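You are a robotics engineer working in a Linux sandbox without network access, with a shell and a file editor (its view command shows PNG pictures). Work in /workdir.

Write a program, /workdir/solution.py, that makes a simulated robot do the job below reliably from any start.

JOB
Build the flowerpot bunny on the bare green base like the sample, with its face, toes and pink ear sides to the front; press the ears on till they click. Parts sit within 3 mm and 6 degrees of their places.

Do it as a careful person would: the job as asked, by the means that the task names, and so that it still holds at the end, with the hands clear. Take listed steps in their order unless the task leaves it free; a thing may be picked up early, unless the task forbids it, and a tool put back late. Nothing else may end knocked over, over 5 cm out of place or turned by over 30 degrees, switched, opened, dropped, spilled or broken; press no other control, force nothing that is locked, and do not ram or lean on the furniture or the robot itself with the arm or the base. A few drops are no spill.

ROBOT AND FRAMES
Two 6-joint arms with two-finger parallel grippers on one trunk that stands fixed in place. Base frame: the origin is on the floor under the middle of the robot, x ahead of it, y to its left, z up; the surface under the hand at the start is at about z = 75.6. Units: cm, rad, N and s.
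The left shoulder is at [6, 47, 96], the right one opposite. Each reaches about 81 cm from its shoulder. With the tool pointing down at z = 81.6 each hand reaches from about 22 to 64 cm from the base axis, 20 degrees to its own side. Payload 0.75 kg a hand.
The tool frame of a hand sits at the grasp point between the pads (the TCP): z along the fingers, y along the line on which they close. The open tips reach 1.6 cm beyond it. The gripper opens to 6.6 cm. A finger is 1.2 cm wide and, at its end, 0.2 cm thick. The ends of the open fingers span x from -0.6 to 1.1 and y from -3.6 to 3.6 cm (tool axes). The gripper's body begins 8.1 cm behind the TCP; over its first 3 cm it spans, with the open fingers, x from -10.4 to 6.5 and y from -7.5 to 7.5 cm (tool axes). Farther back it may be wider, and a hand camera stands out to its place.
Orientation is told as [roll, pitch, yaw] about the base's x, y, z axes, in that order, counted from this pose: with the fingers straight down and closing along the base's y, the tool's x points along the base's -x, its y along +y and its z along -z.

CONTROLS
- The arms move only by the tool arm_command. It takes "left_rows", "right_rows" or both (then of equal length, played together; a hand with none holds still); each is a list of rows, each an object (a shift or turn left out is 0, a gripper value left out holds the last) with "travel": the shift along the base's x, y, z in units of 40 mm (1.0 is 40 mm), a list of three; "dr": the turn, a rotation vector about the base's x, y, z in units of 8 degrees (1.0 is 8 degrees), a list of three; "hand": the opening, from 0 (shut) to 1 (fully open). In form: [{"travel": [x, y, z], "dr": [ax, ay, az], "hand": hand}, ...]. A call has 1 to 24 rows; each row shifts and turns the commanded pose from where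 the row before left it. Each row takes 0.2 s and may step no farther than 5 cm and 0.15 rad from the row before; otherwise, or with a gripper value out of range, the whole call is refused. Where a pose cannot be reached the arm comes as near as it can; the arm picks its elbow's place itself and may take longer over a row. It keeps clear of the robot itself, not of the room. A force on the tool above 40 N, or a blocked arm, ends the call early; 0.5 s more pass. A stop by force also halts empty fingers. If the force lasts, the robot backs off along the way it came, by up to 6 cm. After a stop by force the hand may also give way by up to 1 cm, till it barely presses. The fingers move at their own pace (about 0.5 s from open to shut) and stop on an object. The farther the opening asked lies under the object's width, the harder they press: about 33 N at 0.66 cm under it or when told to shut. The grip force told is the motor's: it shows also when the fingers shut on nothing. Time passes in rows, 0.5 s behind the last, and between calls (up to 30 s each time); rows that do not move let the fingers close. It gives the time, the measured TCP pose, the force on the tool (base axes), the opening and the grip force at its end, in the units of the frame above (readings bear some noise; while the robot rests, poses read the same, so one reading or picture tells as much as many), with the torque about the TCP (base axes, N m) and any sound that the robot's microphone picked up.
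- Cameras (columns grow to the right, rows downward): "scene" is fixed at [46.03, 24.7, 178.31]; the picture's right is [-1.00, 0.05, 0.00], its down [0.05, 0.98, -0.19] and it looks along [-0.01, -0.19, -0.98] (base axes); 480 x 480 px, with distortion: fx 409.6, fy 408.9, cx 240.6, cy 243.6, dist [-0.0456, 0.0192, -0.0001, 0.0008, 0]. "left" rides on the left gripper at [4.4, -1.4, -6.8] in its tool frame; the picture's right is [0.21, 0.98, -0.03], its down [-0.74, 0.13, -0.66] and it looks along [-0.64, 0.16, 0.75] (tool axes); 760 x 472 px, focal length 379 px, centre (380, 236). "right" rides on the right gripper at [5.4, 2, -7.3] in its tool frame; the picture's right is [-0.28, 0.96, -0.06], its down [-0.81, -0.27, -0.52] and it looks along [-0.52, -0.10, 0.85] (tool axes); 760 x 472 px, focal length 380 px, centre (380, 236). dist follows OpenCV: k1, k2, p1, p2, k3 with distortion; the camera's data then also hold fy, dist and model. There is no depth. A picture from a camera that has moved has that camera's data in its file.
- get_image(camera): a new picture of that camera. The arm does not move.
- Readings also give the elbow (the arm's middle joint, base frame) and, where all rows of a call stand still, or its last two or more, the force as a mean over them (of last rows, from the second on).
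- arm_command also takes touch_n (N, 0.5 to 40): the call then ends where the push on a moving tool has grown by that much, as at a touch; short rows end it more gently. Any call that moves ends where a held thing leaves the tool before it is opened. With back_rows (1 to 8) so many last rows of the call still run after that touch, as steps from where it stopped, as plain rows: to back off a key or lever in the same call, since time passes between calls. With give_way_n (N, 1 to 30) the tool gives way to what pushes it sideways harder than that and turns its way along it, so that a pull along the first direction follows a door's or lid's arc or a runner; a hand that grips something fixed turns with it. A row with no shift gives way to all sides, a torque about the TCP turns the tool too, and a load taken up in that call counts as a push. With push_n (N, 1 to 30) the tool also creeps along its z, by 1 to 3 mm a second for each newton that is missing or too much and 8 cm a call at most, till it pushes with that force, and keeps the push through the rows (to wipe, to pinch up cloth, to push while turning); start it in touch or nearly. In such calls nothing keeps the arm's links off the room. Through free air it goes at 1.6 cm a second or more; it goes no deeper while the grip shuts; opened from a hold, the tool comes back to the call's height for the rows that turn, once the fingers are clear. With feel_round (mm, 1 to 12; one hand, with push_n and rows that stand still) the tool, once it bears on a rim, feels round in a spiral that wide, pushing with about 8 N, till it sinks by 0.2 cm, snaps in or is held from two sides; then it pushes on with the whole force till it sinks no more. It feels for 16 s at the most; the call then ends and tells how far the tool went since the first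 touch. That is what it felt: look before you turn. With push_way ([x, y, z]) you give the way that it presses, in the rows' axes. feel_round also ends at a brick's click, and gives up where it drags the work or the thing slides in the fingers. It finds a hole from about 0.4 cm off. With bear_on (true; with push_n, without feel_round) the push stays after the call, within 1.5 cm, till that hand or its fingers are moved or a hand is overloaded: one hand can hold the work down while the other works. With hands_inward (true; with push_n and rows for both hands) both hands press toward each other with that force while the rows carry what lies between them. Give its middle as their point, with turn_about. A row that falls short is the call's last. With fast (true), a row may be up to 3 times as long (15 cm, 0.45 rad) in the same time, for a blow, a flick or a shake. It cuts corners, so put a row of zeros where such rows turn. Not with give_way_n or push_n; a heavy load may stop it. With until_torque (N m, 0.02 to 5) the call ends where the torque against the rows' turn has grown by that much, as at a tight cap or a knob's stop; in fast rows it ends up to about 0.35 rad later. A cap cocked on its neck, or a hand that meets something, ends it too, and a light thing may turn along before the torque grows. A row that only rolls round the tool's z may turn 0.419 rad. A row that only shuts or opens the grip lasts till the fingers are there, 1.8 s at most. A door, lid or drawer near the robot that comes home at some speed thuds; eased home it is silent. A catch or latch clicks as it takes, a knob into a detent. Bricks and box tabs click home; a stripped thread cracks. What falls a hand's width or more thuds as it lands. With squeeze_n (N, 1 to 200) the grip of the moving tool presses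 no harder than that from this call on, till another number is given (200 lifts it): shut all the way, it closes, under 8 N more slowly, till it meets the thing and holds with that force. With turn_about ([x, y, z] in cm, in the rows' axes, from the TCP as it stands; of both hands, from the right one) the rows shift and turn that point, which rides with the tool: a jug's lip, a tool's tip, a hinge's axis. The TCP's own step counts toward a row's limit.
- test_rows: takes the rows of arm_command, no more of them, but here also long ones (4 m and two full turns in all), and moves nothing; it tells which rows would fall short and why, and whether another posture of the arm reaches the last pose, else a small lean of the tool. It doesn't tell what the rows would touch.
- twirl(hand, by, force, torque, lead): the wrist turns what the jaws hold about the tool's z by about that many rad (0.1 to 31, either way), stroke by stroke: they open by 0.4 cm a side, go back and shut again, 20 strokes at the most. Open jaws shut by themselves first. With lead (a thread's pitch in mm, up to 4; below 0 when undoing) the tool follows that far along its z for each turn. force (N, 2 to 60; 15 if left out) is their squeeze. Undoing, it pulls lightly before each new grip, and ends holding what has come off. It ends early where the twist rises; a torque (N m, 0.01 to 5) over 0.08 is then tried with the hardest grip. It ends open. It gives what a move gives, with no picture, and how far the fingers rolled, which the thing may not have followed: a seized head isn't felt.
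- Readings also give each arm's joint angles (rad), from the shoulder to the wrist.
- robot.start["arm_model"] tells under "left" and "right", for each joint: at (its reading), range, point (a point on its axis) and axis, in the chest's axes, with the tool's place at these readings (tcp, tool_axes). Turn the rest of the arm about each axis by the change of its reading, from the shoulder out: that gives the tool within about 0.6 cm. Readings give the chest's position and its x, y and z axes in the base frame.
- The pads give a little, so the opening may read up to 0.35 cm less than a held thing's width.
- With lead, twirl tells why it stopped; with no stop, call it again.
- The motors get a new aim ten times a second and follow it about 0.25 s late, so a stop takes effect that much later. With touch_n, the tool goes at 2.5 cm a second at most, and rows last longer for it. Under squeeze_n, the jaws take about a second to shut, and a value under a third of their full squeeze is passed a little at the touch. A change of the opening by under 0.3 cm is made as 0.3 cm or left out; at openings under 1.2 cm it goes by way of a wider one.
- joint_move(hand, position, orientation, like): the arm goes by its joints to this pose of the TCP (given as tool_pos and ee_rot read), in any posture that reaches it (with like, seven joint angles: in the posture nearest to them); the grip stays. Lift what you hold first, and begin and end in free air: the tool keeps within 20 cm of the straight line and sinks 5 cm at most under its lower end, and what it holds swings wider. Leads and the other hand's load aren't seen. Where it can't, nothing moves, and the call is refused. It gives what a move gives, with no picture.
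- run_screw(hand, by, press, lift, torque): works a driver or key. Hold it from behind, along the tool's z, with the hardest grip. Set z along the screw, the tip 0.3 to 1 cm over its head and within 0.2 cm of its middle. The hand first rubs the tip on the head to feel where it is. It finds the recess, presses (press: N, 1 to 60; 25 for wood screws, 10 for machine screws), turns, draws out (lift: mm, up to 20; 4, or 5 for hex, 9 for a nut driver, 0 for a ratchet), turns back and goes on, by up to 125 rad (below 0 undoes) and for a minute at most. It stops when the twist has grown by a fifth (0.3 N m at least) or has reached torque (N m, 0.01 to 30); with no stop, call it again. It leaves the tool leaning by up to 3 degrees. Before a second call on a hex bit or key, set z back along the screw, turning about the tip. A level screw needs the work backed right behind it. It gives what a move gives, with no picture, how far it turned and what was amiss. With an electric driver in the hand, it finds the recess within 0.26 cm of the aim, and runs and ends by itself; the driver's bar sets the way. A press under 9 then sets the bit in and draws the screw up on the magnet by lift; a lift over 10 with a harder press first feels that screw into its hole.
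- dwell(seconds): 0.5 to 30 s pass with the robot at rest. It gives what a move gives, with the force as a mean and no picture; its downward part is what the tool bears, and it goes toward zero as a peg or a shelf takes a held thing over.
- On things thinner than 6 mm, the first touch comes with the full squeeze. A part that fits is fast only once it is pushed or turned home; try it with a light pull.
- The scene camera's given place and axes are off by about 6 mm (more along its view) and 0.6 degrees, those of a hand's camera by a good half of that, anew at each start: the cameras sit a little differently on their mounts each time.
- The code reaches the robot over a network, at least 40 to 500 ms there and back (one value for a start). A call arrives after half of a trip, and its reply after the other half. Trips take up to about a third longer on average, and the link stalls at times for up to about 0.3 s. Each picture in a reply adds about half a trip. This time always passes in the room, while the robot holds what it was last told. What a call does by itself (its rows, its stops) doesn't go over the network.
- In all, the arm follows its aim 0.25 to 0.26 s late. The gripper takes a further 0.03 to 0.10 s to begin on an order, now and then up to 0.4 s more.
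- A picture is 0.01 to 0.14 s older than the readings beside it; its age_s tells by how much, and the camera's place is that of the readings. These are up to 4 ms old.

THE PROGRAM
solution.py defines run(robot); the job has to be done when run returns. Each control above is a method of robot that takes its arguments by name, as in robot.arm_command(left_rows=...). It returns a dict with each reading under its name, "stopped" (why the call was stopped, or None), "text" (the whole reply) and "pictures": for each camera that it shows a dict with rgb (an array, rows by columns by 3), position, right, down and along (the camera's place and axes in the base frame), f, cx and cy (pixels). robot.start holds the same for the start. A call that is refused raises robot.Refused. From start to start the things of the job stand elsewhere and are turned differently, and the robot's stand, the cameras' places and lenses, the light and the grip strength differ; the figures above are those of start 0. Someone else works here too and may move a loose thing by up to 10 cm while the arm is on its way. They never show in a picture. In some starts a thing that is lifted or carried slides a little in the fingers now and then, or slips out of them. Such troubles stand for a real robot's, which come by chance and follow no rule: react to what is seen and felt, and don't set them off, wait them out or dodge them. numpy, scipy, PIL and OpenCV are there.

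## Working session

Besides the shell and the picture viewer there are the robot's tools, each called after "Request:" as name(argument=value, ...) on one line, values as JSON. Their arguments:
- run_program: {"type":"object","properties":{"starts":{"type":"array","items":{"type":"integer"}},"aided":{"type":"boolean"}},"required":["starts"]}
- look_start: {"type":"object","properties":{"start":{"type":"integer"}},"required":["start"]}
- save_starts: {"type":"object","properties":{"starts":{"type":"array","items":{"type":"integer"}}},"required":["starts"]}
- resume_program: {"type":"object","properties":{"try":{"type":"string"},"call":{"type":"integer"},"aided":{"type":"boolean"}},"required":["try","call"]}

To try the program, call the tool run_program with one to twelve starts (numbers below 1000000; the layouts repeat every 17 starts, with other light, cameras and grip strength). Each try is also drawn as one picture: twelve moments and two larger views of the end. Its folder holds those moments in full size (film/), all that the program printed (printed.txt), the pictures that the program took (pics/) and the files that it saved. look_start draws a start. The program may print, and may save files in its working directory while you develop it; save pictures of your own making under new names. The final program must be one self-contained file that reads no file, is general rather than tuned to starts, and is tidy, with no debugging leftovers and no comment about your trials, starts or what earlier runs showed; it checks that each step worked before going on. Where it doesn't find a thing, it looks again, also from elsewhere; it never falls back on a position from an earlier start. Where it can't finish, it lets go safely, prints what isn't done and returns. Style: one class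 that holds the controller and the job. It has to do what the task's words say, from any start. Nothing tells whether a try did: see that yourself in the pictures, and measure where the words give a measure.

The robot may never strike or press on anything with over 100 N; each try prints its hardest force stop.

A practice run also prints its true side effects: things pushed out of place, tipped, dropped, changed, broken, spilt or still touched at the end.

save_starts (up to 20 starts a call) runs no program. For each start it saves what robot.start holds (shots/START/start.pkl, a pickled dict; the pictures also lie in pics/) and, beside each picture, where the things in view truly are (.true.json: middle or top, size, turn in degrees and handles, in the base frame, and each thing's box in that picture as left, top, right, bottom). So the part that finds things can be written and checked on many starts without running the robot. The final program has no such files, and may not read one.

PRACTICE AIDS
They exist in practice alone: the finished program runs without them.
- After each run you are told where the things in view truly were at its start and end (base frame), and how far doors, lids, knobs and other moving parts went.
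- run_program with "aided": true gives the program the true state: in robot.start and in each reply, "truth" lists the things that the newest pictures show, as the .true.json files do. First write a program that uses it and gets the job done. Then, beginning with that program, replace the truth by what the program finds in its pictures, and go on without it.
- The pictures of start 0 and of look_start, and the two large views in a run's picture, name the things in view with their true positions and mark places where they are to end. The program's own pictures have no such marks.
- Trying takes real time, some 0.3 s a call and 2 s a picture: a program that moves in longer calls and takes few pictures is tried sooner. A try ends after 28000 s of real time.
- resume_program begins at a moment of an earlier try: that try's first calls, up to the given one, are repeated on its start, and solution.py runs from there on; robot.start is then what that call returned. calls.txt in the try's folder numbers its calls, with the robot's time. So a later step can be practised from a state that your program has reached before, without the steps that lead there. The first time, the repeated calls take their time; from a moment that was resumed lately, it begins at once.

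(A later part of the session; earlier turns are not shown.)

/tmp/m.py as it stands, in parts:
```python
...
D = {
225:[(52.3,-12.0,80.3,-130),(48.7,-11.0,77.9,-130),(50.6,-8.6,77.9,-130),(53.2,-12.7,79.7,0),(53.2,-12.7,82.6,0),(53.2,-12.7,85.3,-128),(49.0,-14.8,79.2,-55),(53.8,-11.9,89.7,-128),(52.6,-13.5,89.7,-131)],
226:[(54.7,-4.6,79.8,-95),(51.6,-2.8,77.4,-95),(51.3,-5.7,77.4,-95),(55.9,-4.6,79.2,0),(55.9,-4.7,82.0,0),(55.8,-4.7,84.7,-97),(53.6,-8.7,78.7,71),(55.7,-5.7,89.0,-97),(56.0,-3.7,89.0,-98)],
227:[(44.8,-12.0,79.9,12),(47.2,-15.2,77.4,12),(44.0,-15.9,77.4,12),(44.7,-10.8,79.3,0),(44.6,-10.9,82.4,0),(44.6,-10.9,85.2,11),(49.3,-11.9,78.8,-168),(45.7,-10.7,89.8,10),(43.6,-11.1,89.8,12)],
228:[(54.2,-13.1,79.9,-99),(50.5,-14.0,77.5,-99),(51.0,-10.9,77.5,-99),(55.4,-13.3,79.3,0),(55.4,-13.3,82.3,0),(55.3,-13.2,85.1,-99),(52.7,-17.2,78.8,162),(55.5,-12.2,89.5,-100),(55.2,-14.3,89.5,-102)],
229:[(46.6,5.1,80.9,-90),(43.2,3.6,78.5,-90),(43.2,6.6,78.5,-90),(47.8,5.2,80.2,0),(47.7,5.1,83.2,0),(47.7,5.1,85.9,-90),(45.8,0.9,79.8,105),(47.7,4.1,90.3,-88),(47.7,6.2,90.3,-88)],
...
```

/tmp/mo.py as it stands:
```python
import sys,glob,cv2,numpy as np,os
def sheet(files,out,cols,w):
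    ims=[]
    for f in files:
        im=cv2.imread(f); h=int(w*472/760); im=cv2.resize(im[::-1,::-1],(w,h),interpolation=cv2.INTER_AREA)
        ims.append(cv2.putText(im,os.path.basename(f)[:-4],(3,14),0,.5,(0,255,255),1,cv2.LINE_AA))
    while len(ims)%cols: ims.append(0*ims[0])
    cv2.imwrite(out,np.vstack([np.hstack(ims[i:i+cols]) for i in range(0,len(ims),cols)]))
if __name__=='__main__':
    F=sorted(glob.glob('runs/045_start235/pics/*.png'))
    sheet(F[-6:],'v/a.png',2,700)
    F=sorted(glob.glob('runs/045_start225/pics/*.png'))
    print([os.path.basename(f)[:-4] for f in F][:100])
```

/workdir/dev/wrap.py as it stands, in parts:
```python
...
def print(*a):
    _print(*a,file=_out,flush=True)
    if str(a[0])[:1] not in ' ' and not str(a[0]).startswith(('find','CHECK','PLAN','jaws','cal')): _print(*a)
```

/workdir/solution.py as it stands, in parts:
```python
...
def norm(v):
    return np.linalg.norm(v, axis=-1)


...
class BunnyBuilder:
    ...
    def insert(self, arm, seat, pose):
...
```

```bash
cd /workdir && cat > /tmp/m2.py <<'EOF'
import numpy as np, importlib.util, io, contextlib
with contextlib.redirect_stdout(io.StringIO()): exec(open('/tmp/m.py').read())
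D.update({
238:[(49.4,1.1,80.1,-106),(45.7,0.5,77.8,-106),(46.6,3.4,77.8,-106),(50.4,0.7,79.5,0),(50.5,0.7,82.4,0),(50.5,0.8,85.1,-106),(47.6,-2.7,79.1,0),(50.8,1.7,89.4,-105),(50.2,-0.2,89.4,-105)],
239:[(54.9,1.6,79.9,-103),(51.2,0.8,77.4,-103),(51.9,3.9,77.4,-103),(56.1,1.3,79.2,0),(56.1,1.3,82.2,0),(56.1,1.3,85.0,-101),(53.2,-2.4,78.7,0),(56.3,2.3,89.4,-101),(55.9,0.3,89.4,-102)],
240:[(48.1,1.7,81.1,-113),(45.5,4.5,78.7,-113),(44.3,1.6,78.7,-113),(49.2,1.2,80.5,0),(49.2,1.2,83.5,0),(49.2,1.2,86.2,-114),(45.8,-1.9,80.0,0),(49.6,2.2,90.6,-113),(48.8,0.3,90.6,-113)],
241:[(46.4,-5.2,81.4,-83),(43.1,-7.2,78.9,-83),(42.7,-4.1,78.9,-83),(47.6,-5.1,80.8,0),(47.6,-5.0,83.8,0),(47.6,-5.0,86.6,-83),(46.1,-9.6,80.3,0),(47.4,-4.0,91.1,-83),(47.7,-6.0,91.1,-82)],
242:[(51.8,-9.3,80.3,-124),(48.1,-8.6,77.9,-124),(49.8,-6.0,77.9,-125),(52.8,-9.9,79.7,0),(52.8,-9.9,82.6,0),(52.8,-9.9,85.3,-121),(48.8,-12.4,79.2,0),(52.3,-10.8,89.7,-122),(53.3,-9.0,89.7,-124)],
5003:[(54.5,-4.7,79.8,-102),(51.5,-2.6,77.4,-102),(50.9,-5.5,77.4,-102),(55.6,-4.9,79.2,0),(55.6,-5.0,82.0,0),(55.6,-5.0,84.7,-102),(53.0,-8.7,78.7,0),(55.4,-6.0,89.0,-101),(55.8,-4.0,89.0,-101)],
5004:[(44.8,-11.8,79.9,13),(47.1,-15.0,77.4,13),(44.0,-15.7,77.4,13),(44.5,-10.6,79.3,0),(44.5,-10.7,82.4,0),(44.5,-10.7,85.2,13),(49.3,-11.6,78.8,0),(45.5,-10.4,89.8,11),(43.4,-10.9,89.8,13)],
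5005:[(54.1,-13.0,79.9,-103),(50.4,-13.7,77.5,-103),(51.1,-10.7,77.5,-105),(55.3,-13.2,79.3,0),(55.3,-13.2,82.3,0),(55.2,-13.3,85.1,-103),(52.4,-17.0,78.8,0),(55.5,-12.3,89.5,-104),(55.0,-14.2,89.5,-103)],
5006:[(46.5,5.0,80.9,-89),(43.1,3.4,78.5,-89),(43.0,6.4,78.5,-89),(47.6,5.0,80.2,0),(47.7,5.0,83.2,0),(47.7,5.0,85.9,-90),(45.8,0.8,79.8,0),(47.7,4.0,90.3,-88),(47.7,6.0,90.3,-88)],
5007:[(48.4,-4.0,80.6,-91),(45.1,-5.4,78.3,-91),(45.1,-2.5,78.3,-91),(49.6,-4.1,80.0,0),(49.6,-4.0,82.8,0),(49.6,-4.0,85.4,-92),(47.6,-8.1,79.5,0),(49.6,-3.0,89.7,-92),(49.5,-5.0,89.7,-92)],
5008:[(44.4,-14.0,81.0,-172),(42.3,-10.7,78.5,-172),(45.5,-10.2,78.5,-172),(44.6,-15.1,80.4,0),(44.6,-15.2,83.4,0),(44.5,-15.2,86.2,-171),(40.0,-13.8,79.9,0),(43.5,-15.3,90.7,-171),(45.6,-15.0,90.7,-170)],
5009:[(50.6,2.1,79.9,-87),(47.0,3.5,77.4,-87),(47.2,0.3,77.4,-88),(51.9,2.1,79.2,0),(51.9,2.1,82.3,0),(51.9,2.1,85.1,-87),(50.1,-2.3,78.7,0),(51.8,3.2,89.6,-86),(51.9,1.1,89.6,-88)],
})
P=[];A=[]
for k,v in D.items():
    v=np.array(v,float);b=v[0];a=np.radians(b[3]);R=np.array([[np.cos(a),np.sin(a),0],[-np.sin(a),np.cos(a),0],[0,0,1]])
    p=(v[1:,:3]-b[:3])@R.T
    for i in (0,6): p[i:i+2]=p[i:i+2][np.argsort(p[i:i+2,0])]
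    P.append(p);A.append(abs((v[[1,2,5,7,8],3]-b[3]+180)%360-180).max())
P=np.array(P);M=P.mean(0);print(M.round(2))
for k,p,a in zip(D,P,A):
    s=(p*M).sum()/(M*M).sum();print(k,'scale %.3f worst %.2f cm yaw %d'%(s,np.linalg.norm(p-s*M,axis=1).max(),a))
EOF
python3 /tmp/m2.py; grep -n -A4 "^SEATS" solution.py; cmp solution.py runs/047_start5009/solution.py && echo same
python3 - <<'EOF'
import sys; sys.path.insert(0,'/tmp')
from mo import *
ims=[]
for d in sorted(glob.glob('runs/047_start*')):
    best=None
    for f in sorted(glob.glob(d+'/pics/*.png'))[-4:]:
        im=cv2.imread(f); h=cv2.cvtColor(im,cv2.COLOR_BGR2HSV)
        g=((h[...,0]>40)&(h[...,0]<65)&(h[...,1]>90)&(h[...,2]>80)).sum()
        if best is None or g>best[0]: best=(g,im)
    ims.append(cv2.putText(cv2.resize(best[1][::-1,::-1],(500,310),interpolation=cv2.INTER_AREA),d[14:],(3,16),0,.6,(0,255,255),1,cv2.LINE_AA))
cv2.imwrite('v/a.png',np.vstack([np.hstack(ims[i:i+3]) for i in range(0,12,3)]))
EOF
```

```text
[[-1.54 -3.47 -2.43]
 [ 1.55 -3.46 -2.43]
 [ 0.    1.18 -0.62]
 [-0.    1.18  2.34]
 [ 0.    1.16  5.08]
 [ 4.26 -0.76 -1.11]
 [-1.02  1.16  9.49]
 [ 1.02  1.16  9.49]]
225 scale 0.990 worst 0.07 cm yaw 2
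226 scale 0.968 worst 0.14 cm yaw 3
227 scale 1.042 worst 0.16 cm yaw 2
228 scale 1.012 worst 0.12 cm yaw 3
229 scale 0.988 worst 0.14 cm yaw 2
230 scale 0.954 worst 0.16 cm yaw 2
231 scale 1.023 worst 0.11 cm yaw 1
232 scale 1.024 worst 0.10 cm yaw 3
233 scale 0.990 worst 0.11 cm yaw 1
236 scale 1.015 worst 0.12 cm yaw 2
237 scale 0.982 worst 0.13 cm yaw 1
238 scale 0.977 worst 0.13 cm yaw 1
239 scale 1.004 worst 0.11 cm yaw 2
240 scale 1.001 worst 0.07 cm yaw 1
241 scale 1.021 worst 0.09 cm yaw 1
242 scale 0.992 worst 0.12 cm yaw 3
5003 scale 0.971 worst 0.14 cm yaw 1
5004 scale 1.042 worst 0.12 cm yaw 2
5005 scale 1.009 worst 0.09 cm yaw 2
5006 scale 0.990 worst 0.11 cm yaw 1
5007 scale 0.958 worst 0.11 cm yaw 1
5008 scale 1.023 worst 0.11 cm yaw 2
5009 scale 1.024 worst 0.13 cm yaw 1
367:SEATS = [("paw", (1.523, -3.425, FLOOR)), ("paw", (-1.523, -3.425, FLOOR)), ("pot", DOWEL + FLOOR * Z),
368-         ("ruff", DOWEL + 6.41 * Z), ("head", DOWEL + 7.26 * Z), ("ear", DOWEL + (1, 0, 11.08)),
369-         ("ear", DOWEL + (-1, 0, 11.08)), ("carrot", (4.2, -0.74, 0.46))]
370-PIECES["sample"] = PIECES["plinth"] + [(colour, points + at + 2.15 * Z) for kind, at in [("base", 0), *SEATS]
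371-                                       for colour, points in PIECES[kind][:2]]
same
```

View /workdir/v/a.png

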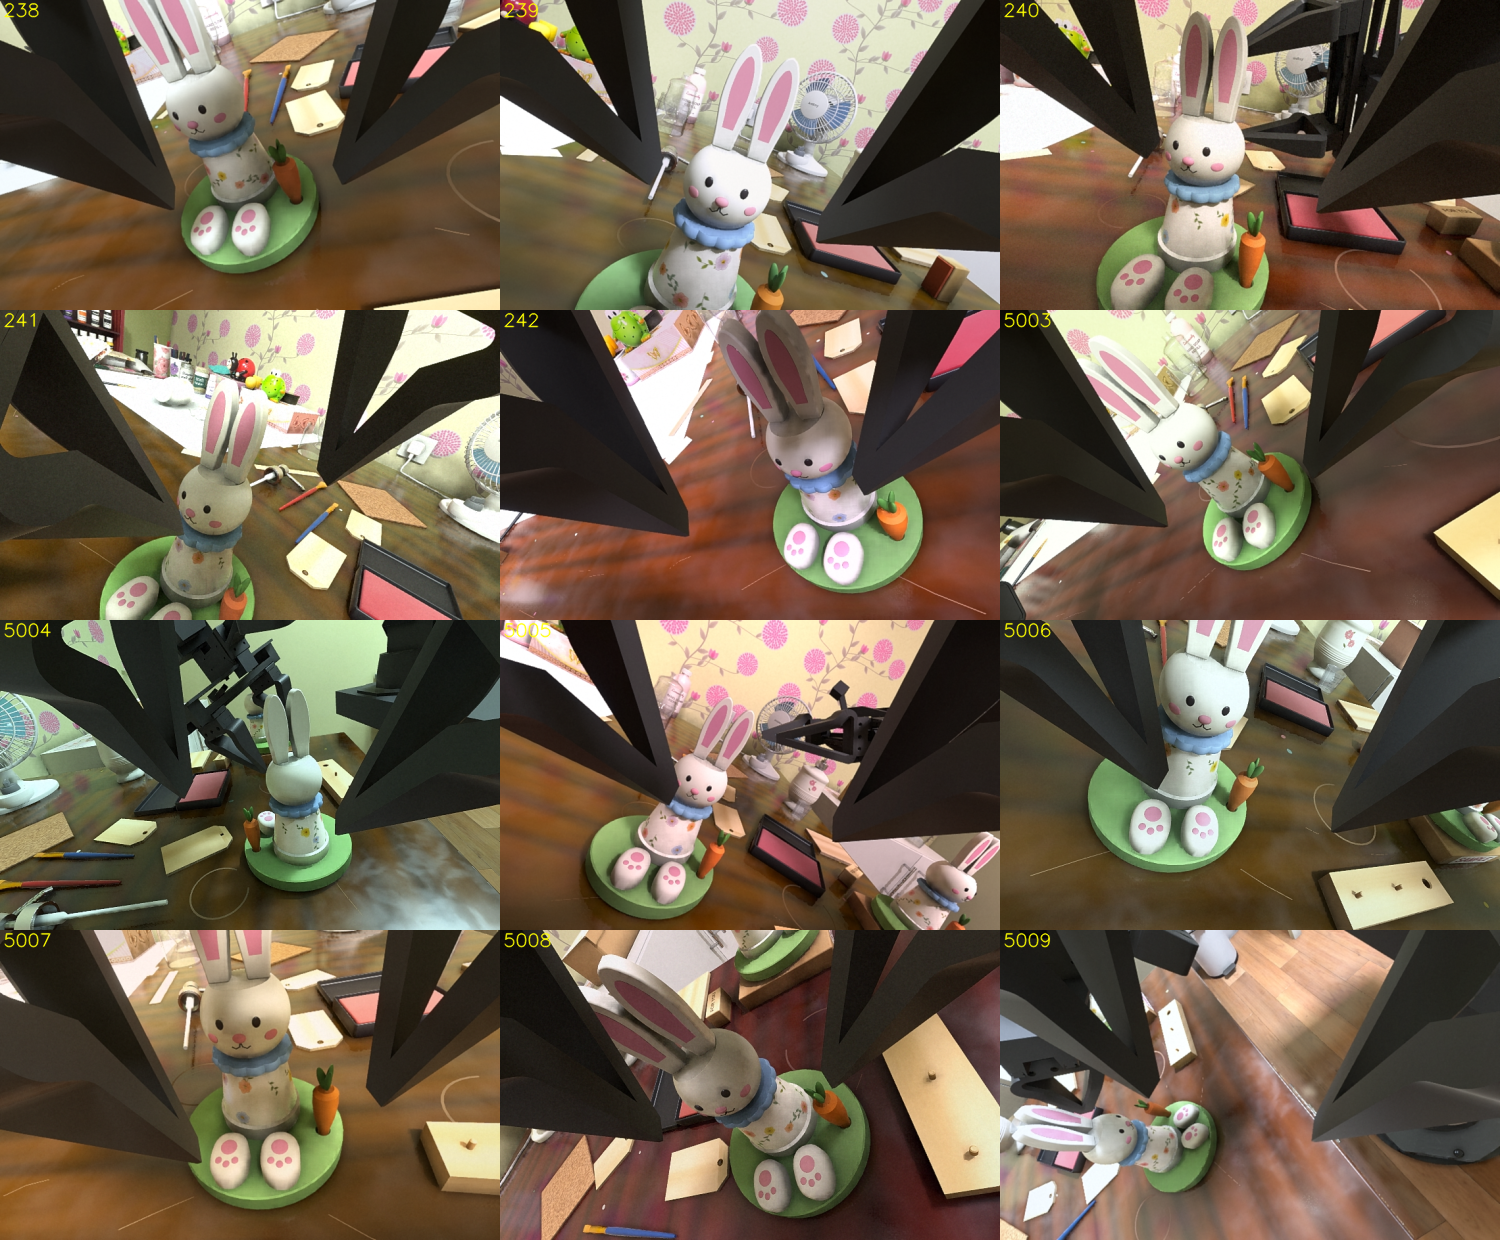

